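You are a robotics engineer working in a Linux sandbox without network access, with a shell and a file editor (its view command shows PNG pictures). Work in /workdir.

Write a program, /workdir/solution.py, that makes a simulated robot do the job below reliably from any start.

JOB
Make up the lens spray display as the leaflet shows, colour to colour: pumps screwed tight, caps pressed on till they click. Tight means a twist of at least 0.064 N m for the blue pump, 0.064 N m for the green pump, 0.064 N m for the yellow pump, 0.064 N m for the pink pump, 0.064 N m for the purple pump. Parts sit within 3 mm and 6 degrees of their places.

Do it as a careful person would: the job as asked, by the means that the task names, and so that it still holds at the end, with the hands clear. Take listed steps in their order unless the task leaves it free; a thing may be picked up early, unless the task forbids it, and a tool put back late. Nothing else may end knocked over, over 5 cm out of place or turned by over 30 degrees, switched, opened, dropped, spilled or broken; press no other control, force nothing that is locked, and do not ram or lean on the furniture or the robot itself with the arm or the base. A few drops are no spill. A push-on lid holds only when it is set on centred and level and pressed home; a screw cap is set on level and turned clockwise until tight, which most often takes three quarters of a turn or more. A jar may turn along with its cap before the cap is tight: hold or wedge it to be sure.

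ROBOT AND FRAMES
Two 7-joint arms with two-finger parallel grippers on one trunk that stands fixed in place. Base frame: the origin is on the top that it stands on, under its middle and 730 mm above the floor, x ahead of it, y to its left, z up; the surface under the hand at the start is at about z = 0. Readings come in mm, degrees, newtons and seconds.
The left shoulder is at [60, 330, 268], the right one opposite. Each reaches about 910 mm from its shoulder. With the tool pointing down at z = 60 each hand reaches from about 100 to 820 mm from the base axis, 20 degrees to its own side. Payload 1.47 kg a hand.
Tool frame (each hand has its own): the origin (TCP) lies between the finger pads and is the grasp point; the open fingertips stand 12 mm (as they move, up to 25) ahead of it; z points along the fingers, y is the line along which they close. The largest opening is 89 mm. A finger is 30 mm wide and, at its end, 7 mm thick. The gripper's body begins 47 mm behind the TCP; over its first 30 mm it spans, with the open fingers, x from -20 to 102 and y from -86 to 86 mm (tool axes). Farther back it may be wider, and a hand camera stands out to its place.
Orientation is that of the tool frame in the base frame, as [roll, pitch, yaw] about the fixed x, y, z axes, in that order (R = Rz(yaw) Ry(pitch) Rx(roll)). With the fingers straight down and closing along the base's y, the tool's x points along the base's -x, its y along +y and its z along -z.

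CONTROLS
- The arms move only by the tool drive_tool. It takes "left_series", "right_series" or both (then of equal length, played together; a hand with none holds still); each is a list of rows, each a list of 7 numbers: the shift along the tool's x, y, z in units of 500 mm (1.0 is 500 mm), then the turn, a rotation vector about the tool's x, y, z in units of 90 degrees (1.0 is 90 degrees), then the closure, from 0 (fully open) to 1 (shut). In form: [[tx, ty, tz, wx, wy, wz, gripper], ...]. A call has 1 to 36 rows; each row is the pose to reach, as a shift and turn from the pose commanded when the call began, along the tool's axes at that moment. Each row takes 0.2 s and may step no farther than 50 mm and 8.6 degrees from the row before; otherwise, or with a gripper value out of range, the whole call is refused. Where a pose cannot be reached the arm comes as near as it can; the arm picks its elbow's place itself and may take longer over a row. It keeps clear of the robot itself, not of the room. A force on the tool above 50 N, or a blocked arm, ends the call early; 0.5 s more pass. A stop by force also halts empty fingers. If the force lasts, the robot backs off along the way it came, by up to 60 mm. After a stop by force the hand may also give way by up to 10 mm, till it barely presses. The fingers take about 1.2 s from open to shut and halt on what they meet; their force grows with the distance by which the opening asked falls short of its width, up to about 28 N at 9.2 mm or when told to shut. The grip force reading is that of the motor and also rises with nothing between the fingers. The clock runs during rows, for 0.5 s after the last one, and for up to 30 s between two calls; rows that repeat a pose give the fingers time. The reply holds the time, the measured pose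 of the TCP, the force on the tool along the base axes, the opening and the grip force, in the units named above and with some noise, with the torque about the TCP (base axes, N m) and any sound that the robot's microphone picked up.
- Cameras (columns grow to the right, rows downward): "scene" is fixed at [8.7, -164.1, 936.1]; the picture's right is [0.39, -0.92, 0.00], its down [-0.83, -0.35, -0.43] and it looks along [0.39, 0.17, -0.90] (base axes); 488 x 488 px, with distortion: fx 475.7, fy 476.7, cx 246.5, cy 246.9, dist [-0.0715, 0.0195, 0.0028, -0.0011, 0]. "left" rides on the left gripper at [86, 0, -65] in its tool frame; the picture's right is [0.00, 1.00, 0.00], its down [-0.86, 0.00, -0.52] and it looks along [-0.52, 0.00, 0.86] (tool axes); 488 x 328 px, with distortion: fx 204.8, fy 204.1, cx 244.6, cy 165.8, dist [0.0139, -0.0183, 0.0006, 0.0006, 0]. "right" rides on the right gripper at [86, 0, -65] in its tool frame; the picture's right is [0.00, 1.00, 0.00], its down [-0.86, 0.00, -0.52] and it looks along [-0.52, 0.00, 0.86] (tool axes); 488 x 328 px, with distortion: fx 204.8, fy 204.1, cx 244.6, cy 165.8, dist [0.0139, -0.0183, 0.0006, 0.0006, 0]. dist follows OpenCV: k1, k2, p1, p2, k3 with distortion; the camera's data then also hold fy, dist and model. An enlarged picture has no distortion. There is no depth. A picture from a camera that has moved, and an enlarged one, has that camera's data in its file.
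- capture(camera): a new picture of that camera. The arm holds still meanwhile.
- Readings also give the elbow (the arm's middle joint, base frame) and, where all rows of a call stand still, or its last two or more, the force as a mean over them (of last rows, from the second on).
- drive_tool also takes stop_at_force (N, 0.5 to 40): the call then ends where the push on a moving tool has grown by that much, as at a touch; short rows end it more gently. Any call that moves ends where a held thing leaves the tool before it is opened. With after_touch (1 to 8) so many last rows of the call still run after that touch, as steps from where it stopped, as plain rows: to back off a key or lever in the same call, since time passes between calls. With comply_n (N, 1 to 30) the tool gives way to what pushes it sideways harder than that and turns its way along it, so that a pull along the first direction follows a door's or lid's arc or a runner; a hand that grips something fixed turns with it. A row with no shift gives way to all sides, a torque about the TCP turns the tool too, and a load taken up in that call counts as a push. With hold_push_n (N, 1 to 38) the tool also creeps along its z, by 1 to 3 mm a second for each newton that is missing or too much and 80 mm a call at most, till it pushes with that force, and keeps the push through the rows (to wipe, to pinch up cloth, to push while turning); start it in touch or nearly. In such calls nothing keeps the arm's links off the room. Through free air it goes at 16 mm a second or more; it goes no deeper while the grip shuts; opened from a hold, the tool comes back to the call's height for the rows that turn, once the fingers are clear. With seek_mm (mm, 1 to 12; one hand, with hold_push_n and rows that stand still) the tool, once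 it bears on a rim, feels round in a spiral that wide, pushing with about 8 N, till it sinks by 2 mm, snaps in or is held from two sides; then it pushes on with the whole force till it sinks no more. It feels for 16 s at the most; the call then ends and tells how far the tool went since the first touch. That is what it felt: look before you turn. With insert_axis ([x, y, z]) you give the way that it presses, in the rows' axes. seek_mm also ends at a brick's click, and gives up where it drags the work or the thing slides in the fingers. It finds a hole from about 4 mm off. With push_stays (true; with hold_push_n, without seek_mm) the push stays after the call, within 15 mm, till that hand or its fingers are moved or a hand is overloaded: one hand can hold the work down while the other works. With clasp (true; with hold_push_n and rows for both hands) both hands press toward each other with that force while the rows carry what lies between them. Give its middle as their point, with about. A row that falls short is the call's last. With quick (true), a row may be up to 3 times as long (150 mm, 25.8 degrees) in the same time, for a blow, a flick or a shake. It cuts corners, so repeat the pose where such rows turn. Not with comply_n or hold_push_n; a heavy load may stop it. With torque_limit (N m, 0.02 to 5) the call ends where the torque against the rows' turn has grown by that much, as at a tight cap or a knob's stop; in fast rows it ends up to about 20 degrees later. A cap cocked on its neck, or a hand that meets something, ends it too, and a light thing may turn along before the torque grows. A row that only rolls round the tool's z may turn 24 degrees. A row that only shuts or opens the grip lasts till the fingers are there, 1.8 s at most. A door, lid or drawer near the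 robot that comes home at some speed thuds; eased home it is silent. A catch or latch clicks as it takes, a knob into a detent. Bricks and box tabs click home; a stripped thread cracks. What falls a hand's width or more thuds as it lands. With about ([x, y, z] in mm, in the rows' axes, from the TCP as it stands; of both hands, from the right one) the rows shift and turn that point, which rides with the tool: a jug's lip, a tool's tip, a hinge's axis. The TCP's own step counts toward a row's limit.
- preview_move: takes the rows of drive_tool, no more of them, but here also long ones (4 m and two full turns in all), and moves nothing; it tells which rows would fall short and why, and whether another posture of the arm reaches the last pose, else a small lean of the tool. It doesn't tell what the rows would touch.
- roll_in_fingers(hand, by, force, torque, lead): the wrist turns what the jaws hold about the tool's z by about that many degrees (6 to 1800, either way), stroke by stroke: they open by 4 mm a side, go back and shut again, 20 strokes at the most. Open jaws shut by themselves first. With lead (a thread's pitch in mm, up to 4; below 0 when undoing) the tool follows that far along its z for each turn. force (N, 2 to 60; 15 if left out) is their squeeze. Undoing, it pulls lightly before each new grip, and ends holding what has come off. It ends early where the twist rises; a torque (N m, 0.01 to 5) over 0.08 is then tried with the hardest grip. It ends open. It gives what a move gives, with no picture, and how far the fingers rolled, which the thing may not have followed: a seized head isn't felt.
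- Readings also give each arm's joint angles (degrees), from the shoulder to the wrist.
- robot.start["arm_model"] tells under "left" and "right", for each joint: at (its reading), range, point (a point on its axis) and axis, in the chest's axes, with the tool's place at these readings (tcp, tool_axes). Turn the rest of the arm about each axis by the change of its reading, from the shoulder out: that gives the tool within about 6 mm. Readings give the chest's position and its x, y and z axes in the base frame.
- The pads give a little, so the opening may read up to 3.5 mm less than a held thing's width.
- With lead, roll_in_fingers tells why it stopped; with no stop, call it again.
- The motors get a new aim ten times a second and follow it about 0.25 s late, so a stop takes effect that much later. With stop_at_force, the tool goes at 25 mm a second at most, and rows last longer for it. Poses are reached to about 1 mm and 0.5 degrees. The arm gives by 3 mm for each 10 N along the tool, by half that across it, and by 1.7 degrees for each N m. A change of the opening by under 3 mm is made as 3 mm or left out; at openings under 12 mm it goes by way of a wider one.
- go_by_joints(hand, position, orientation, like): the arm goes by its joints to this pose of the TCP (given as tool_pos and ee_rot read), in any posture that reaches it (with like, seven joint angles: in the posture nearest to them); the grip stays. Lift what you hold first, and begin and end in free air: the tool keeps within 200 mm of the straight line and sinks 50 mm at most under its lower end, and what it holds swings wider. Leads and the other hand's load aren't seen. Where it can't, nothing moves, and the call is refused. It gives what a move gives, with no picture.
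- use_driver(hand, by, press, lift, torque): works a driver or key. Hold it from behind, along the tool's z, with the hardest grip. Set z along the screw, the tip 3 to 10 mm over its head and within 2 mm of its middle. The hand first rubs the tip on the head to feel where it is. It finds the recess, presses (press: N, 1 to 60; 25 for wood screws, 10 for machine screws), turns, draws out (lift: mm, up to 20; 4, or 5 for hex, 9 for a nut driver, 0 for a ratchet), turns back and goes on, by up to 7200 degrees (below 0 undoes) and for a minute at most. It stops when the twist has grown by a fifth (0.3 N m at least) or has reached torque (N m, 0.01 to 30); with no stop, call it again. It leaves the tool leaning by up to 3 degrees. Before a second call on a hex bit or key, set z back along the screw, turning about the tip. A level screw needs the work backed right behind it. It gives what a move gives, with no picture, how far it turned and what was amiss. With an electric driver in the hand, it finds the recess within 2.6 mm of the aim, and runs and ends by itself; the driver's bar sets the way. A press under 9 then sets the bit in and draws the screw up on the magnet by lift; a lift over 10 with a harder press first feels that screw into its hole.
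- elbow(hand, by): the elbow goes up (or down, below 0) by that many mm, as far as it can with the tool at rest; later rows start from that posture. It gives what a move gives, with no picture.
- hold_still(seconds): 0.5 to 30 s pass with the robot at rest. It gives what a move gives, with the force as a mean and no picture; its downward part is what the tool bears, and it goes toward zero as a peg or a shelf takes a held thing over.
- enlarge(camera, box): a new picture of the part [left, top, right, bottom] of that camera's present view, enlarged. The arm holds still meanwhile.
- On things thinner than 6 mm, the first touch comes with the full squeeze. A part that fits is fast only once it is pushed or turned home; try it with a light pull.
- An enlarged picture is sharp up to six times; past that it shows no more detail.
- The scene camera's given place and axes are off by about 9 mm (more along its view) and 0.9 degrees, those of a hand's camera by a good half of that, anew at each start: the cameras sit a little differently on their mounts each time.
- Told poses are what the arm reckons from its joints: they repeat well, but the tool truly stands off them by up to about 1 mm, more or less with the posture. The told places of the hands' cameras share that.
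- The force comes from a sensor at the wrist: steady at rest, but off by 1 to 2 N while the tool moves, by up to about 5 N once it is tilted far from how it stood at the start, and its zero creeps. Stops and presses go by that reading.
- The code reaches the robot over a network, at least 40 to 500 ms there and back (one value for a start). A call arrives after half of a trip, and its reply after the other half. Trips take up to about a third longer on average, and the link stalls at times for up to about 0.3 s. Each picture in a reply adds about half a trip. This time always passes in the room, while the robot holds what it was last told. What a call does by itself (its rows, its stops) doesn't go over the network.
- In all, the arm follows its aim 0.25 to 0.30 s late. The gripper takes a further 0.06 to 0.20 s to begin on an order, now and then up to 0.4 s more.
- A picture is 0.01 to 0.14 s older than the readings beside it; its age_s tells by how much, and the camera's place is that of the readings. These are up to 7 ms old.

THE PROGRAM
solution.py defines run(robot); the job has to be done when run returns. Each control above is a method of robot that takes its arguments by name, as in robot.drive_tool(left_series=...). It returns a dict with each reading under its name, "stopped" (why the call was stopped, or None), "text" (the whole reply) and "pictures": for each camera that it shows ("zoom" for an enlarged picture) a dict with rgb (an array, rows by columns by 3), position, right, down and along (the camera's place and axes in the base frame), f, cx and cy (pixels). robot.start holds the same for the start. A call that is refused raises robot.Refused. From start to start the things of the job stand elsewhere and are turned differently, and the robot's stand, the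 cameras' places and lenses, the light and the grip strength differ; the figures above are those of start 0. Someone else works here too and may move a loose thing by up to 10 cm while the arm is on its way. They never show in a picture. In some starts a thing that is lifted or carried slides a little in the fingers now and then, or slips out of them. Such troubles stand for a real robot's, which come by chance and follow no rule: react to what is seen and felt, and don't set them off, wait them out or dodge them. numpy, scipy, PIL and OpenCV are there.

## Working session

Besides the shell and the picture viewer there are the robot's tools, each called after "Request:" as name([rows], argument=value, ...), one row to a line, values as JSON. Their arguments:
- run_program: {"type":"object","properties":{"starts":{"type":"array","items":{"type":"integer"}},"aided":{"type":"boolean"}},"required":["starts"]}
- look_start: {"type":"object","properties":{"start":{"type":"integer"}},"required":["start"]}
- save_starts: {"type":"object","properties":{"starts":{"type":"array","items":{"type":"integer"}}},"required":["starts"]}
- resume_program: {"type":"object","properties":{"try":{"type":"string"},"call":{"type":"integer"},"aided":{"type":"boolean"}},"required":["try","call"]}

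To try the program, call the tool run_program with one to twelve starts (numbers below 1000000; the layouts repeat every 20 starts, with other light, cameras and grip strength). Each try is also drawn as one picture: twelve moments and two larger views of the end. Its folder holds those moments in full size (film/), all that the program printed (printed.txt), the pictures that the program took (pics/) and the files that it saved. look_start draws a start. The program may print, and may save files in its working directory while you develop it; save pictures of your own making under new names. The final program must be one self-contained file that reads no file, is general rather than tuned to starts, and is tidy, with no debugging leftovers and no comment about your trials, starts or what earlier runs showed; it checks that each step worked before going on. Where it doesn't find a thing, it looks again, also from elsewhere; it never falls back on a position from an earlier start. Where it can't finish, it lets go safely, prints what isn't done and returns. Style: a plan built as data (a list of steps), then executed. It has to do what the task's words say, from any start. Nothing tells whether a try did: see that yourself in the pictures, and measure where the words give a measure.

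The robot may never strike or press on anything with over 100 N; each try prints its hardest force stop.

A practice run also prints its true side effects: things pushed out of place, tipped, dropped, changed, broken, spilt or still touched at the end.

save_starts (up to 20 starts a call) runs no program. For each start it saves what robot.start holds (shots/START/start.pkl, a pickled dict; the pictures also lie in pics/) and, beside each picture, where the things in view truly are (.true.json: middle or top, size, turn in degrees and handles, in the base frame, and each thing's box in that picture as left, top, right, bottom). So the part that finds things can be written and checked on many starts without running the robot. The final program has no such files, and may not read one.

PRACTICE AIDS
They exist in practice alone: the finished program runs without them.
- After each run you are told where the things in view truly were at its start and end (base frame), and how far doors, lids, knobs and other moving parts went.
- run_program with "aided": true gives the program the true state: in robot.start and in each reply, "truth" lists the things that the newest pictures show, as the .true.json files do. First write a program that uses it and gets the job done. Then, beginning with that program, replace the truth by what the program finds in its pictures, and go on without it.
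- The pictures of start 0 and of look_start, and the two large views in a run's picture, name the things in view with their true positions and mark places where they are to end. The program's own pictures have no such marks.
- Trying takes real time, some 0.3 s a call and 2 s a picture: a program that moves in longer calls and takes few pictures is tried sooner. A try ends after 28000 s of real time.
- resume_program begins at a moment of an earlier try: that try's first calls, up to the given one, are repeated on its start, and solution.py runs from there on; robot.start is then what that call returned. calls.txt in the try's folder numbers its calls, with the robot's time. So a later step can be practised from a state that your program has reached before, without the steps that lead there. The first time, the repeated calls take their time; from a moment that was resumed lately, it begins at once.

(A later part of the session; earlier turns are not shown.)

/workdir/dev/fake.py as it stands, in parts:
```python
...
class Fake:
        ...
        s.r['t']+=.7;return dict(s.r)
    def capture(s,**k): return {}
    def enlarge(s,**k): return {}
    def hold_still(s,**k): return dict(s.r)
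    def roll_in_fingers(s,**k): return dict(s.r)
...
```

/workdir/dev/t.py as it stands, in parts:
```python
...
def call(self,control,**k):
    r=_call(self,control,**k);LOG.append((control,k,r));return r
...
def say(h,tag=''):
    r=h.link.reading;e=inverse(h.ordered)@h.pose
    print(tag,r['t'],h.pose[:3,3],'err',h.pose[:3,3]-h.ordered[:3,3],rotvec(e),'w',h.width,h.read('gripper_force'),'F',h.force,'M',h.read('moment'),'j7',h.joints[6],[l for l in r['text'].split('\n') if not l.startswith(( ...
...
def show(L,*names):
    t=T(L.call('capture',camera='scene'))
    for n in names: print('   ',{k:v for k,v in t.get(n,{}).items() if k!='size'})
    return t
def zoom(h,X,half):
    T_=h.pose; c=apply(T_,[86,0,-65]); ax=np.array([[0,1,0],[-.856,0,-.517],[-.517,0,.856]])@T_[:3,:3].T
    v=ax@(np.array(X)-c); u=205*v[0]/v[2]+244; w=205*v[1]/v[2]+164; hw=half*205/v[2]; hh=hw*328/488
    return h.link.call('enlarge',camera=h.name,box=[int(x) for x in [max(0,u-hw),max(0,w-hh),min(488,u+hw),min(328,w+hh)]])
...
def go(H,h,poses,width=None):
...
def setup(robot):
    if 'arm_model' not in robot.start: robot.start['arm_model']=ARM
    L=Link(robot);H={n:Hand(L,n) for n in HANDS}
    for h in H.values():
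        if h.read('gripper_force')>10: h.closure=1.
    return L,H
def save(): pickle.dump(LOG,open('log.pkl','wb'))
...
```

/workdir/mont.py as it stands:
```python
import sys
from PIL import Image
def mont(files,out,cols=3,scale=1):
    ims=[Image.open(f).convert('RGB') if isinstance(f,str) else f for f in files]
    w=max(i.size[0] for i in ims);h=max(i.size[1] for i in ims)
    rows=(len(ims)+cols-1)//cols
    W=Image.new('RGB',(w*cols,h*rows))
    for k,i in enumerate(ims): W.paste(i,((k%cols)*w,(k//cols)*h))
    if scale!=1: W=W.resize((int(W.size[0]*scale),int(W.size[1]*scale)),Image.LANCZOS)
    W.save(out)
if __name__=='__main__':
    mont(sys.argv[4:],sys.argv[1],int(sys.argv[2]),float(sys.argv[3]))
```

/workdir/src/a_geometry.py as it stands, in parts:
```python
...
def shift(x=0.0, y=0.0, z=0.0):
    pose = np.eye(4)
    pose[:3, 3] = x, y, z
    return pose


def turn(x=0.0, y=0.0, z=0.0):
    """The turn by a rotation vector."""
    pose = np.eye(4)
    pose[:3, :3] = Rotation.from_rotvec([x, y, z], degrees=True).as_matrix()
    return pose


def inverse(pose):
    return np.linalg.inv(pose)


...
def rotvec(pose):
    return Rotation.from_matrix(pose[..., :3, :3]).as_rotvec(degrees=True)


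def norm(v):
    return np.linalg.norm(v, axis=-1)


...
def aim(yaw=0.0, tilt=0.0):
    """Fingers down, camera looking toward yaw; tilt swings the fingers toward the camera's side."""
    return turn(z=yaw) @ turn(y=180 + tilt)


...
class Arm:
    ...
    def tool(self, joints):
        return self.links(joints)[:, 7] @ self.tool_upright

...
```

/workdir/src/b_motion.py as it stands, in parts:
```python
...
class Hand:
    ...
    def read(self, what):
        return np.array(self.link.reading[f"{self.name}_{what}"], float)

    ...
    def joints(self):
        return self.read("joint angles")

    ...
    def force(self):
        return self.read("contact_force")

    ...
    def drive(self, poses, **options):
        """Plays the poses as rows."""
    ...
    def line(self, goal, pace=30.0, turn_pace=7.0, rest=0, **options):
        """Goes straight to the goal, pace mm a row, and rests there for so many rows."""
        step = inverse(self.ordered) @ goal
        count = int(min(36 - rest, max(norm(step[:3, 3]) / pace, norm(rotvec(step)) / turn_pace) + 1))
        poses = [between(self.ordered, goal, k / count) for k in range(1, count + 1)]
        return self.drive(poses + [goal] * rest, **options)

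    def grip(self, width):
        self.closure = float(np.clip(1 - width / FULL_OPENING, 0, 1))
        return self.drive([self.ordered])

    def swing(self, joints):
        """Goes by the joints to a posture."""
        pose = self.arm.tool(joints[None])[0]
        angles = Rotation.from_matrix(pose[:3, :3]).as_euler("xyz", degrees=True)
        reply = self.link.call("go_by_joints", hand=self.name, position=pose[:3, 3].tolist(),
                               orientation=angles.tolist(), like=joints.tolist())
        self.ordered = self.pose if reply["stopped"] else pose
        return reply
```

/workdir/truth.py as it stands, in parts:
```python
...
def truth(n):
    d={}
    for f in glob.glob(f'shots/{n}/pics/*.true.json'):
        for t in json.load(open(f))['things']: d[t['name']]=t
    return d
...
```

```bash
cd /workdir && cat > dev/e3.py <<'EOF'
def run(robot):
  try:
    L,H=setup(robot);l,h=H['left'],H['right']
    a=l.joints;b=np.array([84.07,3.14,-28.15,118.86,-9.96,75.28,149.68])
    def tr(q,tag):
        t0=L.reading['t']
        try: l.swing(q);print(tag,'ok',l.joints-q,L.reading['t']-t0);return True
        except Trouble as e: print(tag,e);return False
    print(a)
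    for d in (310,230,170,140,110):
        if tr(a+[0,0,0,0,0,0,d],f'j7 {d}'): tr(a,'back');break
    tr(b,'b');tr(a,'back')
    G=shift(348,221,66)@aim(14)
    go(H,l,[shift(z=130)@G,G]);l.grip(50);l.line(G,rest=1);l.grip(0);say(l,'grip');l.line(shift(z=130)@G)
    a=l.joints;print(a)
    for d in (170,140,90,60,30,0,-30):
        c=a.copy();c[6]=-np.sign(a[6])*d
        if tr(c,f'j7 to {c[6]}'): break
    a=l.joints
    for d in (90,60,50,40,30):
        if tr(a+[0,0,0,0,d,0,0],f'j5 {d}'): tr(a,'back');break
    for d in (60,50,40,30):
        if tr(a+[0,0,0,0,0,d,0],f'j6 {d}'): tr(a,'back');break
  finally: save()
EOF
cat src/a_geometry.py src/b_motion.py dev/t.py dev/e3.py > solution.py; python3 dev/fake.py 2>&1| cut -c1-150 | tail -12
```

```text
b ok [0. 0. 0. 0. 0. 0. 0.] 6.026333333333335
back ok [0. 0. 0. 0. 0. 0. 0.] 6.0263333333333335
plan 21 2 0.029811382293701172 0.004088163375854492
   like [  43.6   -32.61  -21.01  150.19  -12.72   61.26 -134.15] got [0. 0. 0. 0. 0. 0. 0.]
swing 25.870815891702268 [348.09 220.86 196.  ] err [ 0.09 -0.14  0.  ] [ 0.   -0.    0.02] w 88.8 0.1 F [0. 0. 0.] M [0. 0. 0.] j7 -134.1532471338759
grip 29.57081589170226 [348.09 220.86  66.  ] err [ 0.09 -0.14  0.  ] [ 0.   -0.    0.02] w 0.0 0.1 F [0. 0. 0.] M [0. 0. 0.] j7 -136.67440276581806 [
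[  44.07  -32.7   -21.44  150.18  -13.     61.32 -133.91]
j7 to 170.0 ok [0. 0. 0. 0. 0. 0. 0.] 6.065149074382255
j5 90 ok [0. 0. 0. 0. 0. 0. 0.] 2.5
back ok [0. 0. 0. 0. 0. 0. 0.] 2.5
j6 60 ok [0. 0. 0. 0. 0. 0. 0.] 2.0
back ok [0. 0. 0. 0. 0. 0. 0.] 2.0
```

Request:
resume_program(try="012_start2", call=2, aided=true)

```text
start 2: the program ran to its end; ended at 61 s after 15 calls; force stops 0; side effects: yellow bottle is still touched; picture: runs/015_start2/film.png
truly, at the start (base frame, mm): counter block middle [330.0, -30.0, 14.0], turned -90.0 degrees; blue bottle middle [401.0, 178.0, 39.0], turned 44.0 degrees; green bottle middle [108.0, 142.0, 39.0], turned -178.0 degrees; yellow bottle middle [348.0, 221.0, 39.0], turned -76.0 degrees; pink bottle middle [445.0, 262.0, 39.0], turned 110.0 degrees; purple bottle middle [246.0, 195.0, 39.0], turned -147.0 degrees; header card middle [330.0, -253.0, 83.0], turned 0.0 degrees; blue pump middle [156.0, 211.0, 12.0], turned -24.0 degrees; blue cap middle [436.0, -311.0, 12.0], turned 51.0 degrees; green pump middle [171.0, -241.0, 12.0], turned 77.0 degrees; green cap middle [281.0, -195.0, 12.0], turned 25.0 degrees; yellow pump middle [234.0, -15.0, 12.0], turned 3.0 degrees; yellow cap middle [243.0, 59.0, 12.0], turned -6.0 degrees; pink pump middle [410.0, 94.0, 12.0], turned -69.0 degrees; pink cap middle [154.0, -59.0, 12.0], turned 90.0 degrees; purple pump middle [106.0, -30.0, 12.0], turned -89.0 degrees
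truly, at the end (base frame, mm): counter block middle [330.0, -30.0, 14.0], turned -90.0 degrees; blue bottle middle [401.0, 178.0, 39.0], turned 44.0 degrees; green bottle middle [108.0, 142.0, 39.0], turned -178.0 degrees; yellow bottle middle [351.0, 218.0, 165.0], turned -133.0 degrees; pink bottle middle [445.0, 262.0, 39.0], turned 110.0 degrees; purple bottle middle [246.0, 195.0, 39.0], turned -147.0 degrees; header card middle [330.0, -253.0, 83.0], turned 0.0 degrees; blue pump middle [156.0, 211.0, 12.0], turned -24.0 degrees; blue cap middle [436.0, -311.0, 12.0], turned 51.0 degrees; green pump middle [171.0, -241.0, 12.0], turned 77.0 degrees; green cap middle [281.0, -195.0, 12.0], turned 25.0 degrees; yellow pump middle [234.0, -15.0, 12.0], turned 3.0 degrees; yellow cap middle [243.0, 59.0, 12.0], turned -6.0 degrees; pink pump middle [410.0, 94.0, 12.0], turned -69.0 degrees; pink cap middle [154.0, -59.0, 12.0], turned 90.0 degrees; purple pump middle [106.0, -30.0, 12.0], turned -89.0 degrees
[ 127.5  -50.   -40.8  152.2  -24.5   91.4 -160.1]
j7 310 ok [-7.7  4.1  5.8  0.5  3.9 -2.6 -5.4] 7.000000000000001
back ok [-1.6  1.   1.3  0.1  0.8 -0.6 -0.9] 7.0
b ok [-3.97  0.06  4.05 -0.16 -0.14  0.22  0.12] 7.300000000000001
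back ok [-2.1  1.2  1.7  0.3  1.  -0.8 -1.1] 7.100000000000001
plan 21 2 0.02597212791442871 0.006185293197631836
   like [  46.82  -33.35  -23.93  150.12  -14.67   61.71 -132.45] got [-0.62  0.05  0.43  0.08  0.37 -0.11 -0.65]
swing 36.4 [347.7 221.2 195.9] err [-0.3  0.2 -0.1] [0.1 0.  0.2] w 88.8 0.0 F [ 0.  -0.1  0.1] M [ 0.   -0.01  0.  ] j7 -133.1 []
grip 42.4 [347.9 221.9  66. ] err [-0.1  0.9  0. ] [0.1 0.1 0.1] w 28.0 26.1 F [0.  0.1 0.3] M [-0.02 -0.02  0.  ] j7 -136.1 []
[  45.8  -33.3  -23.1  150.3  -14.1   61.6 -133.2]
j7 to 170.0 ok [-5.   1.1  4.6  0.2  2.8 -0.7 -2.6] 7.0
j5 90 ok [ 0.7 -0.2 -0.6 -0.1 -0.5 -0.3  0.5] 2.799999999999997
back ok [-2.1  0.3  1.9  0.   1.2 -0.2 -1.1] 2.799999999999997
j6 60 go_by_joints was refused: it found no way there; nothing moved
j6 50 ok [-4.4 -0.6  4.8 -0.1  0.  -1.3 -1.8] 2.4000000000000057
back ok [-2.1  0.4  2.   0.   1.1 -0.1 -1. ] 2.0999999999999943
```

```bash
cd /workdir && python3 - <<'EOF'
s=open('src/b_motion.py').read()
a=s.index('    def swing(self')
s=s[:a]+'''    def swing(self, joints):
        """Goes to a posture by the joints; where that is refused, by rows along the same way."""
        pose = self.arm.tool(joints[None])[0]
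        angles = Rotation.from_matrix(pose[:3, :3]).as_euler("xyz", degrees=True)
        try:
            reply = self.link.call("go_by_joints", hand=self.name, position=pose[:3, 3].tolist(),
                                   orientation=angles.tolist(), like=joints.tolist())
            self.ordered = self.pose if reply["stopped"] else pose
        except Trouble:
            way = self.arm.tool(np.linspace(self.joints, joints, 200))
            steps = inverse(way[:-1]) @ way[1:]
            rows = np.cumsum(np.maximum(norm(steps[:, :3, 3]) / 30, norm(rotvec(steps)) / 6))
            way = [*way[1:][np.diff(rows.astype(int), prepend=0) > 0], pose]
            for first in range(0, len(way), 36):
                reply = self.drive(way[first:first + 36], stop_at_force=None)
                if reply["stopped"]:
                    break
        return reply
'''.replace(", stop_at_force=None","")
open('src/b_motion.py','w').write(s)
EOF
cat src/a_geometry.py src/b_motion.py dev/t.py dev/e2.py > solution.py; python3 dev/fake.py 2>&1| cut -c1-150 | tail -3
```

```text
    {}
    {}
    {}
```

Request:
run_program(starts=[2], aided=true)

```text
start 2: the program ran to its end; ended at 123 s after 37 calls; force stops 0; side effects: none; picture: runs/016_start2/film.png
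truly, at the start (base frame, mm): counter block middle [330.0, -30.0, 14.0], turned -90.0 degrees; blue bottle middle [401.0, 178.0, 39.0], turned 44.0 degrees; green bottle middle [108.0, 142.0, 39.0], turned -178.0 degrees; yellow bottle middle [348.0, 221.0, 39.0], turned -76.0 degrees; pink bottle middle [445.0, 262.0, 39.0], turned 110.0 degrees; purple bottle middle [246.0, 195.0, 39.0], turned -147.0 degrees; header card middle [330.0, -253.0, 83.0], turned 0.0 degrees; blue pump middle [156.0, 211.0, 12.0], turned -24.0 degrees; blue cap middle [436.0, -311.0, 12.0], turned 51.0 degrees; green pump middle [171.0, -241.0, 12.0], turned 77.0 degrees; green cap middle [281.0, -195.0, 12.0], turned 25.0 degrees; yellow pump middle [234.0, -15.0, 12.0], turned 3.0 degrees; yellow cap middle [243.0, 59.0, 12.0], turned -6.0 degrees; pink pump middle [410.0, 94.0, 12.0], turned -69.0 degrees; pink cap middle [154.0, -59.0, 12.0], turned 90.0 degrees; purple pump middle [106.0, -30.0, 12.0], turned -89.0 degrees
truly, at the end (base frame, mm): counter block middle [325.0, -31.0, 14.0], turned -95.0 degrees; blue bottle middle [401.0, 178.0, 39.0], turned 44.0 degrees; green bottle middle [318.0, 20.0, 47.0], turned 176.0 degrees; yellow bottle middle [348.0, 221.0, 39.0], turned -76.0 degrees; pink bottle middle [445.0, 262.0, 39.0], turned 110.0 degrees; purple bottle middle [246.0, 195.0, 39.0], turned -147.0 degrees; header card middle [330.0, -253.0, 83.0], turned 0.0 degrees; blue pump middle [156.0, 211.0, 12.0], turned -24.0 degrees; green pump middle [318.0, 20.0, 72.0], turned 112.0 degrees; green cap middle [281.0, -195.0, 12.0], turned 25.0 degrees; yellow pump middle [234.0, -15.0, 12.0], turned 3.0 degrees; yellow cap middle [243.0, 59.0, 12.0], turned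 -6.0 degrees; pink pump middle [410.0, 94.0, 12.0], turned -69.0 degrees; pink cap middle [154.0, -59.0, 12.0], turned 90.0 degrees; purple pump middle [106.0, -30.0, 12.0], turned -89.0 degrees; purple cap middle [164.0, 289.0, 12.0], turned 177.0 degrees
 [-0.07, -0.01, 0.03]
left_moment: [0.02, -0.02, 0.01]
left_gripper_width: 45.1
left_gripper_force: 0.0
left_joint angles: [60.6, -66.0, -33.5, 130.7, -32.0, 108.1, -145.2]
left_elbow: [-36.9, 562.0, 427.0]
right_tool_pos: [317.8, 19.8, 99.4]
right_ee_rot: [180.0, 0.2, -31.4]
right_contact_force: [0.1, -0.1, 0.1]
right_mean force: [0.12, -0.08, 0.04]
right_moment: [0.02, 0.01, 0.0]
right_gripper_width: 34.4
right_gripper_force: 0.0
right_joint angles: [56.1, 4.8, -2.6, 134.6, 0.7, 40.6, 84.4]
right_elbow: [105.0, -268.0, 556.1]
chest position: [0.1, 0.2, 267.9]
chest axes: [[1.0, 0.0, 0.0], [0.0, 1.0, 0.0], [0.0, 0.0, 1.0]]
fingers rolled: 416.0
strokes: 4
stopped: the twist at the wrist rose to the torque asked for
    {'name': 'green pump', 'centre': [318.0, 20.0, 72.0], 'yaw': 132.0, 'tilt': 0, 'foot_top_z': [31.0, 113.0]}
    {'name': 'green bottle', 'centre': [318.0, 20.0, 47.0], 'yaw': 178.0, 'tilt': 0, 'foot_top_z': [8.0, 85.0]}
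    {'name': 'counter block', 'centre': [327.0, -31.0, 14.0], 'yaw': -94.0, 'tilt': 0, 'foot_top_z': [0.0, 28.0]}
roll 121.6 [317.7  19.6  99.3] err [-0.1 -0.2 -0.1] [ 0.06 -0.   18.1 ] w 34.4 0.1 F [-0.1 -0.1  0.5] M [ 0.02 -0.02  0.  ] j7 102.6 ['fingers rolled: 8.0', 'strokes: 2', 'stopped: the twist at the wrist rose to the torque asked for']
t: 121.6
left_tool_pos: [300.1, 380.0, 350.0]
left_ee_rot: [-180.0, 0.1, -179.8]
left_contact_force: [-0.1, -0.3, 0.0]
left_mean force: [-0.1, -0.07, 0.02]
left_moment: [0.04, -0.02, 0.01]
left_gripper_width: 45.1
left_gripper_force: 0.1
left_joint angles: [60.6, -66.0, -33.5, 130.7, -32.0, 108.1, -145.2]
left_elbow: [-36.9, 562.0, 427.0]
right_tool_pos: [317.7, 19.6, 99.3]
right_ee_rot: [-180.0, 0.2, -49.5]
right_contact_force: [-0.1, -0.1, 0.5]
right_mean force: [-0.06, -0.03, 0.58]
right_moment: [0.02, -0.02, 0.0]
right_gripper_width: 34.4
right_gripper_force: 0.1
right_joint angles: [56.2, 4.8, -2.7, 134.6, 0.6, 40.5, 102.6]
right_elbow: [105.0, -268.0, 556.1]
chest position: [0.1, 0.2, 267.9]
chest axes: [[1.0, 0.0, 0.0], [0.0, 1.0, 0.0], [0.0, 0.0, 1.0]]
fingers rolled: 8.0
strokes: 2
stopped: the twist at the wrist rose to the torque asked for
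    {'name': 'green pump', 'centre': [318.0, 20.0, 72.0], 'yaw': 112.0, 'tilt': 0, 'foot_top_z': [31.0, 113.0]}
    {'name': 'green bottle', 'centre': [318.0, 20.0, 47.0], 'yaw': 176.0, 'tilt': 0, 'foot_top_z': [8.0, 85.0]}
    {'name': 'counter block', 'centre': [325.0, -31.0, 14.0], 'yaw': -95.0, 'tilt': 0, 'foot_top_z': [0.0, 28.0]}
```

```bash
cd /workdir && grep -v '^left_\|^right_\|^chest' runs/016_start2/printed.txt | cut -c1-250; cat runs/016_start2/calls.txt | tail -16; python3 mont.py pics/a.png 3 1 $(ls runs/016_start2/pics/*.png | grep -v /000_ | grep -v scene)
```

```text
plan 32 2 0.012711286544799805 0.003960371017456055
   like [  57.65  -77.83  -29.85  137.47  -32.38  114.68 -144.06] got [-0.85  0.53 -0.05  0.13  0.38 -0.58 -0.74]
swing 1.8 [ 249.7 -399.7  329.5] err [-0.3  0.3 -0.5] [-0.1  0.1 -0.1] w 88.8 0.0 F [0.2 0.1 0.1] M [0.   0.01 0.  ] j7 -144.8 []
plan 16 2 0.023926258087158203 0.005903959274291992
   like [ 129.71  -51.32  -42.29  151.89  -25.66   92.37 -158.51] got [-2.21  1.22  1.59  0.31  1.06 -0.97 -1.69]
swing 4.6 [107.6 142.  191.6] err [-0.4 -0.  -0.4] [ 0.03 -0.1   0.19] w 88.8 0.0 F [-0.5 -0.1  0.8] M [-0.02 -0.07 -0.03] j7 -160.2 []
grip 10.5 [108.  141.9  61.8] err [ 0.  -0.1 -0.2] [ 0.17 -0.2   0.09] w 28.0 25.9 F [-0.3 -0.2  0.8] M [ 0.01 -0.03 -0.01] j7 -161.7 []
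plan 16 2 0.020346641540527344 0.01875925064086914
   like [ 84.07   3.14 -28.15 118.86  -9.96  75.28 149.68] got [-18.27  -0.54  18.65   0.24  -1.14  -0.08   0.72]
swing 26.6 [317.9  19.8 190. ] err [-0.1 -0.2 -0. ] [-0.17 -0.1   0.19] w 28.0 26.2 F [-0.3  0.   0.3] M [-0.03 -0.04 -0.02] j7 150.4 []
seat 29.9 [318.1  20.   93.2] err [0. 0. 0.] [0. 0. 0.] w 28.0 25.8 F [0.  0.  0.4] M [-0.02  0.    0.  ] j7 151.2 ["stopped in row 1 (left hand): the force on the tool changed by as much as was asked; the commanded pose now lies on the row's line, a
plan 32 2 0.010617733001708984 0.01621866226196289
   like [  61.83  -66.57  -33.65  130.52  -32.49  108.8  -144.61] got [-1.13  0.57  0.15  0.18  0.39 -0.6  -0.69]
swing 40.1 [300.  380.1 350. ] err [0.  0.1 0. ] [-0.  -0.1 -0.2] w 45.1 0.1 F [ 0.   0.  -0.3] M [-0.01  0.    0.  ] j7 -145.3 []
plan 4 2 0.03704833984375 0.0207369327545166
   like [-11.83 -41.24  70.05 144.98   8.57  96.39 137.17] got [-0.37 -0.46  0.35 -0.08  0.23  0.11 -0.27]
swing 46.8 [ 177.7 -211.8  179.6] err [-0.19 -0.03 -0.12] [0.05 0.1  0.13] w 88.8 0.1 F [-0.1 -0.1  0.2] M [ 0.04 -0.03  0.01] j7 136.9 []
pump 53.5 [ 177.5 -212.3   29.7] err [-0.39 -0.53 -0.02] [0.12 0.1  0.06] w 22.7 26.2 F [-0.1  0.1  0.1] M [ 0.   -0.01  0.01] j7 142.2 []
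plan 31 2 0.02330803871154785 0.013077497482299805
   like [ 76.57 -24.5  -19.99 155.7  -70.6   25.77 -94.27] got [-4.07  0.5   3.49  0.3   1.4  -1.97 -0.83]
swing 61.8 [302.4  10.9 196.7] err [ 0.01 -0.09 -0.33] [-0.34 -0.    0.08] w 22.4 26.4 F [-0.2 -0.4  0.4] M [0.03 0.02 0.02] j7 -95.1 []
56 63.3 [302.3  11.4 162.5] err [-0.09  0.41 -0.53] [-0.06  0.2  -0.08] w 22.4 25.1 F [-0.3 -0.2  0.7] M [0.   0.01 0.01] j7 -83.7 []
5 66.2 [302.5  11.1 111.4] err [ 0.11  0.11 -0.63] [ 0.04  0.2  -0.08] w 22.4 26.4 F [-0.2 -0.4  0.2] M [0.04 0.01 0.02] j7 -60.3 []
-10 68.3 [302.7  10.8 107.3] err [0. 0. 0.] [-0.  0.  0.] w 22.4 25.9 F [-0.3 -0.5  0.7] M [0.06 0.01 0.03] j7 -57.3 ["stopped in row 5 (right hand): the force on the tool changed by as much as was asked; the commanded pose now lies on the row's line
    {'name': 'green pump', 'centre': [318.0, 20.0, 78.0], 'yaw': -136.0, 'tilt': 0, 'foot_top_z': [37.0, 119.0]}
    {}
    {'name': 'counter block', 'centre': [330.0, -29.0, 14.0], 'yaw': -90.0, 'tilt': 0, 'foot_top_z': [0.0, 28.0]}
open 70.2 [302.7  10.9 107.2] err [ 0.   0.1 -0.1] [ 0.1 -0.   0. ] w 33.6 0.0 F [-0.3 -0.5  0.5] M [0.05 0.   0.03] j7 -57.4 []
plan 22 2 0.021900177001953125 0.007773637771606445
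   like [  67.11   -3.7   -13.34  128.84   -1.04   54.76 -125.58] got [-0.01  0.1   0.14 -0.04 -0.26 -0.06  0.38]
swing 74.3 [317.9  20.4 182.4] err [-0.1  0.4 -0.1] [ 0.1 -0.2  0.1] w 33.6 0.0 F [-0.2  0.1  0.2] M [-0.01 -0.03  0.  ] j7 -125.2 []
    {'name': 'green pump', 'centre': [318.0, 20.0, 77.0], 'yaw': -135.0, 'tilt': 7, 'foot_top_z': [34.0, 120.0]}
    {'name': 'green bottle', 'centre': [318.0, 21.0, 47.0], 'yaw': -180.0, 'tilt': 0, 'foot_top_z': [8.0, 85.0]}
    {'name': 'counter block', 'centre': [330.0, -29.0, 14.0], 'yaw': -90.0, 'tilt': 0, 'foot_top_z': [0.0, 28.0]}
down 79.4 [318.   19.9 101.6] err [-0.  -0.1 -0.9] [ 0.1 -0.3  0.1] w 33.6 0.0 F [-0.1 -0.1  0.4] M [ 0.03 -0.02  0.  ] j7 -127.0 []
roll 108.3 [317.8  19.8  99.4] err [-0.2 -0.2 -3.1] [  -0.26   -0.07 -148.6 ] w 34.4 0.0 F [ 0.1 -0.1  0.1] M [0.02 0.01 0.  ] j7 84.4 ['fingers rolled: 416.0', 'strokes: 4', 'stopped: the twist at the wrist rose to the torque asked for']
t: 108.3
fingers rolled: 416.0
strokes: 4
stopped: the twist at the wrist rose to the torque asked for
    {'name': 'green pump', 'centre': [318.0, 20.0, 72.0], 'yaw': 132.0, 'tilt': 0, 'foot_top_z': [31.0, 113.0]}
    {'name': 'green bottle', 'centre': [318.0, 20.0, 47.0], 'yaw': 178.0, 'tilt': 0, 'foot_top_z': [8.0, 85.0]}
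    {'name': 'counter block', 'centre': [327.0, -31.0, 14.0], 'yaw': -94.0, 'tilt': 0, 'foot_top_z': [0.0, 28.0]}
roll 121.6 [317.7  19.6  99.3] err [-0.1 -0.2 -0.1] [ 0.06 -0.   18.1 ] w 34.4 0.1 F [-0.1 -0.1  0.5] M [ 0.02 -0.02  0.  ] j7 102.6 ['fingers rolled: 8.0', 'strokes: 2', 'stopped: the twist at the wrist rose to the torque asked for']
t: 121.6
fingers rolled: 8.0
strokes: 2
stopped: the twist at the wrist rose to the torque asked for
    {'name': 'green pump', 'centre': [318.0, 20.0, 72.0], 'yaw': 112.0, 'tilt': 0, 'foot_top_z': [31.0, 113.0]}
    {'name': 'green bottle', 'centre': [318.0, 20.0, 47.0], 'yaw': 176.0, 'tilt': 0, 'foot_top_z': [8.0, 85.0]}
    {'name': 'counter block', 'centre': [325.0, -31.0, 14.0], 'yaw': -95.0, 'tilt': 0, 'foot_top_z': [0.0, 28.0]}
21 63.3 s drive_tool
22 66.2 s drive_tool
23 68.3 s drive_tool
24 68.6 s capture
25 70.2 s drive_tool
26 71.7 s drive_tool
27 74.3 s go_by_joints
28 74.7 s enlarge
29 75.2 s capture
30 79.4 s drive_tool
31 79.8 s enlarge
32 108.3 s roll_in_fingers
33 108.7 s capture
34 121.6 s roll_in_fingers
35 121.9 s capture
36 122.4 s enlarge
```

View /workdir/pics/a.png

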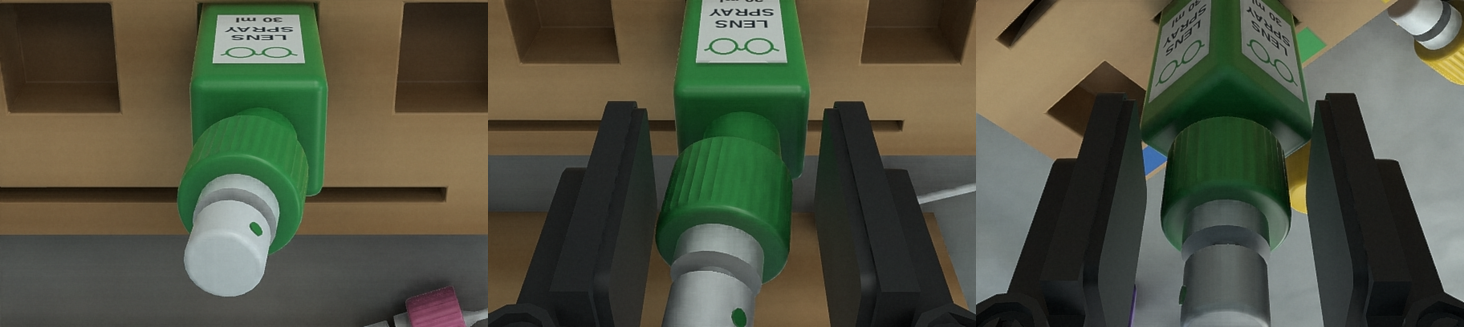

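```bash
cd /workdir && cat > dev/e3.py <<'EOF'
def run(robot):
  try:
    L,H=setup(robot);l,h=H['left'],H['right']
    t=lambda:show(L,'green pump','green bottle','counter block')
    h.line(h.ordered@turn(z=-100),turn_pace=20)
    h.grip(0);say(h,'grip')
    h.drive([h.ordered]*5,hold_push_n=8);h.ordered=h.pose;say(h,'push')
    for i in range(30):
        r=h.drive([h.ordered@turn(z=4)]*3,hold_push_n=8);say(h,f'{4*i+4}');print('    mean',r.get('right_mean force'))
        if i%5==4: t()
        if abs(h.read('moment')[2])>.7 or 'crack' in r['text']: break
    t()
  finally: save()
EOF
cat src/a_geometry.py src/b_motion.py dev/t.py dev/e3.py > solution.py; python3 dev/fake.py 2>&1| cut -c1-150 | tail -3
```

```text
    {}
    {}
    {}
```

Request:
resume_program(try="016_start2", call=32, aided=true)

```text
start 2: the program ran to its end; ended at 172 s after 40 calls; force stops 0; side effects: green bottle is still touched; green pump is still touched; picture: runs/017_start2/film.png
truly, at the start (base frame, mm): counter block middle [330.0, -30.0, 14.0], turned -90.0 degrees; blue bottle middle [401.0, 178.0, 39.0], turned 44.0 degrees; green bottle middle [108.0, 142.0, 39.0], turned -178.0 degrees; yellow bottle middle [348.0, 221.0, 39.0], turned -76.0 degrees; pink bottle middle [445.0, 262.0, 39.0], turned 110.0 degrees; purple bottle middle [246.0, 195.0, 39.0], turned -147.0 degrees; header card middle [330.0, -253.0, 83.0], turned 0.0 degrees; blue pump middle [156.0, 211.0, 12.0], turned -24.0 degrees; blue cap middle [436.0, -311.0, 12.0], turned 51.0 degrees; green pump middle [171.0, -241.0, 12.0], turned 77.0 degrees; green cap middle [281.0, -195.0, 12.0], turned 25.0 degrees; yellow pump middle [234.0, -15.0, 12.0], turned 3.0 degrees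; yellow cap middle [243.0, 59.0, 12.0], turned -6.0 degrees; pink pump middle [410.0, 94.0, 12.0], turned -69.0 degrees; pink cap middle [154.0, -59.0, 12.0], turned 90.0 degrees; purple pump middle [106.0, -30.0, 12.0], turned -89.0 degrees
truly, at the end (base frame, mm): counter block middle [329.0, -29.0, 14.0], turned -92.0 degrees; blue bottle middle [401.0, 178.0, 39.0], turned 44.0 degrees; green bottle middle [319.0, 21.0, 46.0], turned 176.0 degrees; yellow bottle middle [348.0, 221.0, 39.0], turned -76.0 degrees; pink bottle middle [445.0, 262.0, 39.0], turned 110.0 degrees; purple bottle middle [246.0, 195.0, 39.0], turned -147.0 degrees; header card middle [330.0, -253.0, 83.0], turned 0.0 degrees; blue pump middle [156.0, 211.0, 12.0], turned -24.0 degrees; green pump middle [319.0, 21.0, 70.0], turned -117.0 degrees; green cap middle [281.0, -195.0, 12.0], turned 25.0 degrees; yellow pump middle [234.0, -15.0, 12.0], turned 3.0 degrees; yellow cap middle [243.0, 59.0, 12.0], turned -6.0 degrees; pink pump middle [410.0, 94.0, 12.0], turned -69.0 degrees; pink cap middle [154.0, -59.0, 12.0], turned 90.0 degrees; purple pump middle [106.0, -30.0, 12.0], turned -89.0 degrees; purple cap middle [164.0, 289.0, 12.0], turned 177.0 degrees
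mean [0.24, -1.3, 8.26]
88 158.4 [318.9  21.6  99.2] err [ 0.4 -0.1 -0.2] [ 0.   0.1 -0.2] w 22.7 26.1 F [ 0.8 -0.9  6.5] M [ 0.12 -0.02  0.15] j7 -7.2 []
    mean [0.61, -1.03, 7.53]
92 159.9 [319.   21.5  99.2] err [ 0.5 -0.2 -0.2] [0.1 0.2 0. ] w 22.7 25.6 F [ 0.4 -1.4  8.3] M [-0.11 -0.13  0.17] j7 -3.2 []
    mean [0.57, -1.48, 8.48]
96 161.4 [318.9  21.5  99.2] err [ 0.4 -0.2 -0.2] [ 0.    0.29 -0.5 ] w 22.7 25.6 F [ 0.6 -1.3  8.6] M [-0.07  0.05  0.17] j7 0.5 []
    mean [0.6, -1.36, 8.33]
100 162.9 [319.   21.5  99.2] err [ 0.5 -0.2 -0.2] [ 0.1   0.08 -0.3 ] w 22.7 26.0 F [ 0.  -1.5  8.6] M [-0.03 -0.02  0.18] j7 4.6 []
    mean [0.03, -1.68, 8.65]
    {'name': 'green pump', 'centre': [319.0, 21.0, 70.0], 'yaw': -97.0, 'tilt': 0, 'foot_top_z': [29.0, 111.0]}
    {'name': 'green bottle', 'centre': [319.0, 21.0, 46.0], 'yaw': 176.0, 'tilt': 0, 'foot_top_z': [8.0, 85.0]}
    {'name': 'counter block', 'centre': [329.0, -29.0, 14.0], 'yaw': -91.0, 'tilt': 0, 'foot_top_z': [0.0, 28.0]}
104 165.0 [318.9  21.4  99.2] err [ 0.4 -0.3 -0.2] [-0.    0.28 -0.1 ] w 22.7 25.6 F [ 0.2 -1.   8.6] M [-0.07  0.03  0.18] j7 8.8 []
    mean [0.19, -1.22, 8.65]
108 166.5 [319.   21.3  99.3] err [ 0.5 -0.4 -0.1] [ 0.2   0.17 -0.2 ] w 22.7 25.8 F [ 0.5 -0.3  6.4] M [-0.08 -0.13  0.18] j7 12.6 []
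    mean [0.45, -0.98, 7.91]
112 167.9 [318.9  21.2  99.3] err [ 0.4 -0.5 -0.1] [ 0.09  0.26 -0.1 ] w 22.7 26.0 F [ 0.2 -0.9  8.6] M [-0.06  0.05  0.19] j7 16.8 []
    mean [0.11, -1.14, 8.66]
116 169.5 [318.9  21.2  99.3] err [ 0.4 -0.5 -0.1] [ 0.09  0.26 -0.1 ] w 22.7 26.1 F [-0.1 -0.8  8.4] M [-0.09  0.01  0.19] j7 20.7 []
    mean [0.15, -0.88, 8.01]
120 170.9 [319.   21.3  99.3] err [ 0.5 -0.4 -0.1] [ 0.09  0.15 -0.3 ] w 22.7 25.9 F [ 0.3 -0.2  6.5] M [-0.01 -0.06  0.17] j7 24.5 []
    mean [0.01, -0.83, 7.77]
    {'name': 'green pump', 'centre': [319.0, 21.0, 70.0], 'yaw': -117.0, 'tilt': 0, 'foot_top_z': [29.0, 111.0]}
    {'name': 'green bottle', 'centre': [319.0, 21.0, 46.0], 'yaw': 176.0, 'tilt': 0, 'foot_top_z': [8.0, 85.0]}
    {'name': 'counter block', 'centre': [329.0, -29.0, 14.0], 'yaw': -92.0, 'tilt': 0, 'foot_top_z': [0.0, 28.0]}
    {'name': 'green pump', 'centre': [319.0, 21.0, 70.0], 'yaw': -117.0, 'tilt': 0, 'foot_top_z': [29.0, 111.0]}
    {'name': 'green bottle', 'centre': [319.0, 21.0, 46.0], 'yaw': 176.0, 'tilt': 0, 'foot_top_z': [8.0, 85.0]}
    {'name': 'counter block', 'centre': [329.0, -29.0, 14.0], 'yaw': -92.0, 'tilt': 0, 'foot_top_z': [0.0, 28.0]}
```

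```bash
cd /workdir; grep -v '^left_\|^right_\|^chest\|mean' $(ls -d runs/* | tail -1)/printed.txt | cut -c1-280
```

```text
grip 121.7 [317.9  20.9  99.7] err [-0.   0.1  0.3] [ 0.02 -0.1  -0.1 ] w 22.7 25.5 F [-0.1 -0.1  1.4] M [0.   0.01 0.  ] j7 -94.6 []
push 123.7 [318.5  21.7  99.4] err [0. 0. 0.] [-0.  0. -0.] w 22.7 25.5 F [-1.3 -2.   8.5] M [-0.08  0.09  0.02] j7 -94.6 []
4 125.2 [318.7  21.6  99.4] err [ 0.2 -0.1  0. ] [0.01 0.1  0.  ] w 22.7 25.9 F [-1.4 -1.2  8.2] M [-0.05  0.1   0.02] j7 -90.7 []
8 126.6 [318.7  21.6  99.4] err [ 0.2 -0.1  0. ] [-0.09  0.1   0.1 ] w 22.7 25.9 F [-1.6 -1.   8.4] M [-0.09  0.11  0.01] j7 -86.7 []
12 128.2 [318.8  21.5  99.3] err [ 0.3 -0.2 -0.1] [-0.08  0.2  -0.2 ] w 22.7 26.0 F [-1.7 -1.   8.5] M [-0.05  0.09  0.01] j7 -83.0 []
16 129.7 [318.8  21.5  99.3] err [ 0.3 -0.2 -0.1] [-0.07  0.2  -0.1 ] w 22.7 25.5 F [-1.7 -0.7  8.4] M [-0.07  0.09  0.01] j7 -79.0 []
20 131.1 [318.6  21.5  99.3] err [ 0.1 -0.2 -0.1] [-0.17  0.19 -0.2 ] w 22.7 26.4 F [-0.7 -0.9  7.9] M [-0.06  0.03  0.02] j7 -75.1 []
    {'name': 'green pump', 'centre': [319.0, 21.0, 71.0], 'yaw': -18.0, 'tilt': 0, 'foot_top_z': [30.0, 112.0]}
    {'name': 'green bottle', 'centre': [319.0, 21.0, 46.0], 'yaw': 180.0, 'tilt': 0, 'foot_top_z': [8.0, 85.0]}
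    {'name': 'counter block', 'centre': [330.0, -29.0, 14.0], 'yaw': -90.0, 'tilt': 0, 'foot_top_z': [0.0, 28.0]}
24 133.1 [318.6  21.5  99.3] err [ 0.1 -0.2 -0.1] [-0.16  0.19 -0.1 ] w 22.7 25.6 F [-1.7  0.2  6.4] M [-0.04  0.02  0.04] j7 -71.0 []
28 134.7 [318.7  21.6  99.3] err [ 0.2 -0.1 -0.1] [-0.05  0.19 -0.2 ] w 22.7 25.9 F [-2.  -0.6  8.6] M [-0.07  0.08  0.07] j7 -67.0 []
32 136.1 [318.7  21.6  99.2] err [ 0.2 -0.1 -0.2] [-0.05  0.09 -0.4 ] w 22.7 25.9 F [-2.1 -0.7  8.4] M [-0.08  0.04  0.11] j7 -63.2 []
36 137.7 [318.6  21.5  99.2] err [ 0.1 -0.2 -0.2] [-0.04  0.08 -0.3 ] w 22.7 25.9 F [-1.1 -0.2  6.6] M [-0.07  0.08  0.14] j7 -59.1 []
40 139.2 [318.3  21.3  99.2] err [-0.2 -0.4 -0.2] [-0.04  0.08 -0.4 ] w 22.7 25.4 F [-1.8 -1.7  8.8] M [-0.07  0.1   0.17] j7 -55.2 []
    {}
    {'name': 'green bottle', 'centre': [318.0, 21.0, 46.0], 'yaw': 177.0, 'tilt': 0, 'foot_top_z': [8.0, 85.0]}
    {'name': 'counter block', 'centre': [330.0, -29.0, 14.0], 'yaw': -90.0, 'tilt': 0, 'foot_top_z': [0.0, 28.0]}
44 141.2 [318.4  21.3  99.2] err [-0.1 -0.4 -0.2] [-0.03  0.07 -0.4 ] w 22.7 26.0 F [-0.9 -0.8  6.6] M [-0.05  0.07  0.14] j7 -51.1 []
48 142.7 [318.4  21.4  99.2] err [-0.1 -0.3 -0.2] [-0.03  0.07 -0.3 ] w 22.7 26.1 F [-0.9 -0.9  6.7] M [-0.01  0.04  0.15] j7 -47.1 []
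52 144.1 [318.5  21.4  99.2] err [ 0.  -0.3 -0.2] [-0.02  0.06 -0.4 ] w 22.7 25.8 F [-1.2 -1.3  8.7] M [-0.05  0.1   0.17] j7 -43.2 []
56 145.6 [318.5  21.5  99.2] err [ 0.  -0.2 -0.2] [-0.02  0.06 -0.4 ] w 22.7 26.3 F [-1.6 -1.   8.6] M [-0.09  0.06  0.2 ] j7 -39.2 []
60 147.1 [318.7  21.4  99.2] err [ 0.2 -0.3 -0.2] [ 0.09  0.05 -0.1 ] w 22.7 25.8 F [-1.5 -0.9  8.7] M [-0.07  0.1   0.04] j7 -35.1 []
    {}
    {'name': 'green bottle', 'centre': [319.0, 21.0, 46.0], 'yaw': 177.0, 'tilt': 0, 'foot_top_z': [8.0, 85.0]}
    {'name': 'counter block', 'centre': [330.0, -29.0, 14.0], 'yaw': -91.0, 'tilt': 0, 'foot_top_z': [0.0, 28.0]}
64 149.1 [318.8  21.4  99.1] err [ 0.3 -0.3 -0.3] [ 0.09  0.14 -0.1 ] w 22.7 26.0 F [-2.  -0.6  8.8] M [-0.1   0.07  0.07] j7 -31.2 []
68 150.5 [318.6  21.4  99.1] err [ 0.1 -0.3 -0.3] [-0.01  0.14 -0.4 ] w 22.7 25.7 F [-1.9 -0.6  8.8] M [-0.11  0.03  0.25] j7 -27.4 []
72 152.0 [318.8  21.5  99.2] err [ 0.3 -0.2 -0.2] [-0.    0.23 -0.2 ] w 22.7 26.4 F [-1.7 -0.5  8.7] M [-0.03  0.02  0.15] j7 -23.1 []
76 153.5 [318.8  21.5  99.2] err [ 0.3 -0.2 -0.2] [-0.1   0.32 -0.3 ] w 22.7 25.9 F [ 0.2 -1.   8.2] M [-0.06  0.1   0.16] j7 -19.2 []
80 155.0 [318.9  21.5  99.2] err [ 0.4 -0.2 -0.2] [-0.    0.22 -0.2 ] w 22.7 26.3 F [ 0.2 -1.   8. ] M [-0.06  0.06  0.15] j7 -15.2 []
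    {}
    {'name': 'green bottle', 'centre': [319.0, 21.0, 46.0], 'yaw': 176.0, 'tilt': 0, 'foot_top_z': [8.0, 85.0]}
    {'name': 'counter block', 'centre': [329.0, -29.0, 14.0], 'yaw': -91.0, 'tilt': 0, 'foot_top_z': [0.0, 28.0]}
84 156.9 [318.9  21.5  99.2] err [ 0.4 -0.2 -0.2] [ 0.    0.31 -0.3 ] w 22.7 25.1 F [ 0.3 -1.1  8.2] M [-0.07  0.03  0.15] j7 -11.3 []
88 158.4 [318.9  21.6  99.2] err [ 0.4 -0.1 -0.2] [ 0.   0.1 -0.2] w 22.7 26.1 F [ 0.8 -0.9  6.5] M [ 0.12 -0.02  0.15] j7 -7.2 []
92 159.9 [319.   21.5  99.2] err [ 0.5 -0.2 -0.2] [0.1 0.2 0. ] w 22.7 25.6 F [ 0.4 -1.4  8.3] M [-0.11 -0.13  0.17] j7 -3.2 []
96 161.4 [318.9  21.5  99.2] err [ 0.4 -0.2 -0.2] [ 0.    0.29 -0.5 ] w 22.7 25.6 F [ 0.6 -1.3  8.6] M [-0.07  0.05  0.17] j7 0.5 []
100 162.9 [319.   21.5  99.2] err [ 0.5 -0.2 -0.2] [ 0.1   0.08 -0.3 ] w 22.7 26.0 F [ 0.  -1.5  8.6] M [-0.03 -0.02  0.18] j7 4.6 []
    {'name': 'green pump', 'centre': [319.0, 21.0, 70.0], 'yaw': -97.0, 'tilt': 0, 'foot_top_z': [29.0, 111.0]}
    {'name': 'green bottle', 'centre': [319.0, 21.0, 46.0], 'yaw': 176.0, 'tilt': 0, 'foot_top_z': [8.0, 85.0]}
    {'name': 'counter block', 'centre': [329.0, -29.0, 14.0], 'yaw': -91.0, 'tilt': 0, 'foot_top_z': [0.0, 28.0]}
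104 165.0 [318.9  21.4  99.2] err [ 0.4 -0.3 -0.2] [-0.    0.28 -0.1 ] w 22.7 25.6 F [ 0.2 -1.   8.6] M [-0.07  0.03  0.18] j7 8.8 []
108 166.5 [319.   21.3  99.3] err [ 0.5 -0.4 -0.1] [ 0.2   0.17 -0.2 ] w 22.7 25.8 F [ 0.5 -0.3  6.4] M [-0.08 -0.13  0.18] j7 12.6 []
112 167.9 [318.9  21.2  99.3] err [ 0.4 -0.5 -0.1] [ 0.09  0.26 -0.1 ] w 22.7 26.0 F [ 0.2 -0.9  8.6] M [-0.06  0.05  0.19] j7 16.8 []
116 169.5 [318.9  21.2  99.3] err [ 0.4 -0.5 -0.1] [ 0.09  0.26 -0.1 ] w 22.7 26.1 F [-0.1 -0.8  8.4] M [-0.09  0.01  0.19] j7 20.7 []
120 170.9 [319.   21.3  99.3] err [ 0.5 -0.4 -0.1] [ 0.09  0.15 -0.3 ] w 22.7 25.9 F [ 0.3 -0.2  6.5] M [-0.01 -0.06  0.17] j7 24.5 []
    {'name': 'green pump', 'centre': [319.0, 21.0, 70.0], 'yaw': -117.0, 'tilt': 0, 'foot_top_z': [29.0, 111.0]}
    {'name': 'green bottle', 'centre': [319.0, 21.0, 46.0], 'yaw': 176.0, 'tilt': 0, 'foot_top_z': [8.0, 85.0]}
    {'name': 'counter block', 'centre': [329.0, -29.0, 14.0], 'yaw': -92.0, 'tilt': 0, 'foot_top_z': [0.0, 28.0]}
    {'name': 'green pump', 'centre': [319.0, 21.0, 70.0], 'yaw': -117.0, 'tilt': 0, 'foot_top_z': [29.0, 111.0]}
    {'name': 'green bottle', 'centre': [319.0, 21.0, 46.0], 'yaw': 176.0, 'tilt': 0, 'foot_top_z': [8.0, 85.0]}
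    {'name': 'counter block', 'centre': [329.0, -29.0, 14.0], 'yaw': -92.0, 'tilt': 0, 'foot_top_z': [0.0, 28.0]}
```

```bash
cd /workdir && cat > dev/e3.py <<'EOF'
def run(robot):
  try:
    L,H=setup(robot);l,h=H['left'],H['right']
    t=lambda:show(L,'green pump','green bottle','counter block','green cap')
    h.line(shift(z=2.5)@h.ordered)
    for k in range(5):
        h.line(h.ordered@turn(z=-160-h.joints[6]) if abs(160+h.joints[6])<170 else h.ordered@turn(z=-100),turn_pace=22)
        h.line(h.ordered@turn(z=-160-h.joints[6]),turn_pace=22);say(h,'back')
        h.grip(0);say(h,'grip')
        h.drive([h.ordered]*3,hold_push_n=6);h.ordered=h.pose;say(h,'push')
        r=h.drive([h.ordered@turn(z=a) for a in range(20,301,20)],hold_push_n=6,torque_limit=.1);h.ordered=h.pose;say(h,'turn')
        if r['stopped']:
            for i in range(3):
                h.drive([h.ordered@turn(z=4)]*2,hold_push_n=6);say(h,'more')
        h.grip(32);say(h,'open');h.ordered=h.pose
        tt=t()
        if r['stopped']: break
    N=np.array(tt['green bottle']['centre'])*[1,1,0]
    h.line(shift(z=80)@h.ordered)
    G=shift(281,-195,31)@aim(180)
    go(H,h,[shift(z=150)@G,G]);h.grip(36);h.line(G,rest=1);h.grip(0);say(h,'cap');h.line(shift(z=150)@G)
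    zoom(h,h.pose[:3,3]-[0,0,20],35)
    P=shift(N[0],N[1],31+94.5)@aim(0)
    go(H,h,[shift(z=50)@P,P])
    h.line(shift(z=24)@P,rest=1);zoom(h,N+[0,0,115],40)
    h.line(shift(z=-3)@P,stop_at_force=3);say(h,'touch');t()
    for i in range(14):
        h.line(shift(z=-1)@h.ordered,rest=2);say(h,'press')
        if h.force[2]>32: break
    t();zoom(h,N+[0,0,105],40)
    h.line(shift(z=6)@h.ordered,rest=2);say(h,'ease')
    h.grip(36);h.line(shift(z=60)@h.ordered);t();zoom(h,N+[0,0,105],40)
  finally: save()
EOF
cat src/a_geometry.py src/b_motion.py dev/t.py dev/e3.py > solution.py; cat > /tmp/p.py <<'EOF'
s=open('dev/fake.py').read()
s=s.replace("def capture(s,**k): return {}","def capture(s,**k):\n        sys.path.insert(0,'.');from truth import truth\n        return {'truth':list(truth(2).values())}")
open('dev/fake.py','w').write(s)
EOF
python3 /tmp/p.py; python3 dev/fake.py runs/016_start2/log.pkl 29 2>&1| cut -c1-150 | tail -3
```

```text
    {'name': 'green bottle', 'centre': [108.0, 142.0, 39.0], 'yaw': -178.0, 'tilt': 0, 'foot_top_z': [0.0, 77.0]}
    {'name': 'counter block', 'centre': [330.0, -30.0, 14.0], 'yaw': -90.0, 'tilt': 0, 'foot_top_z': [0.0, 28.0], 'box': [-14, -16, 207, 61]}
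    {'name': 'green cap', 'centre': [281.0, -195.0, 12.0], 'yaw': 25.0, 'tilt': 0, 'foot_top_z': [0.0, 24.0]}
```

```bash
cd /workdir && sed -i "s/N=np.array(tt\['green bottle'\]\['centre'\])\*\[1,1,0\]/N=h.pose[:3,3]*[1,1,0]/" dev/e3.py && cat src/a_geometry.py src/b_motion.py dev/t.py dev/e3.py > solution.py; python3 dev/fake.py runs/016_start2/log.pkl 29 2>&1| grep -A12 Traceback; echo ok
```

```text
ok
```

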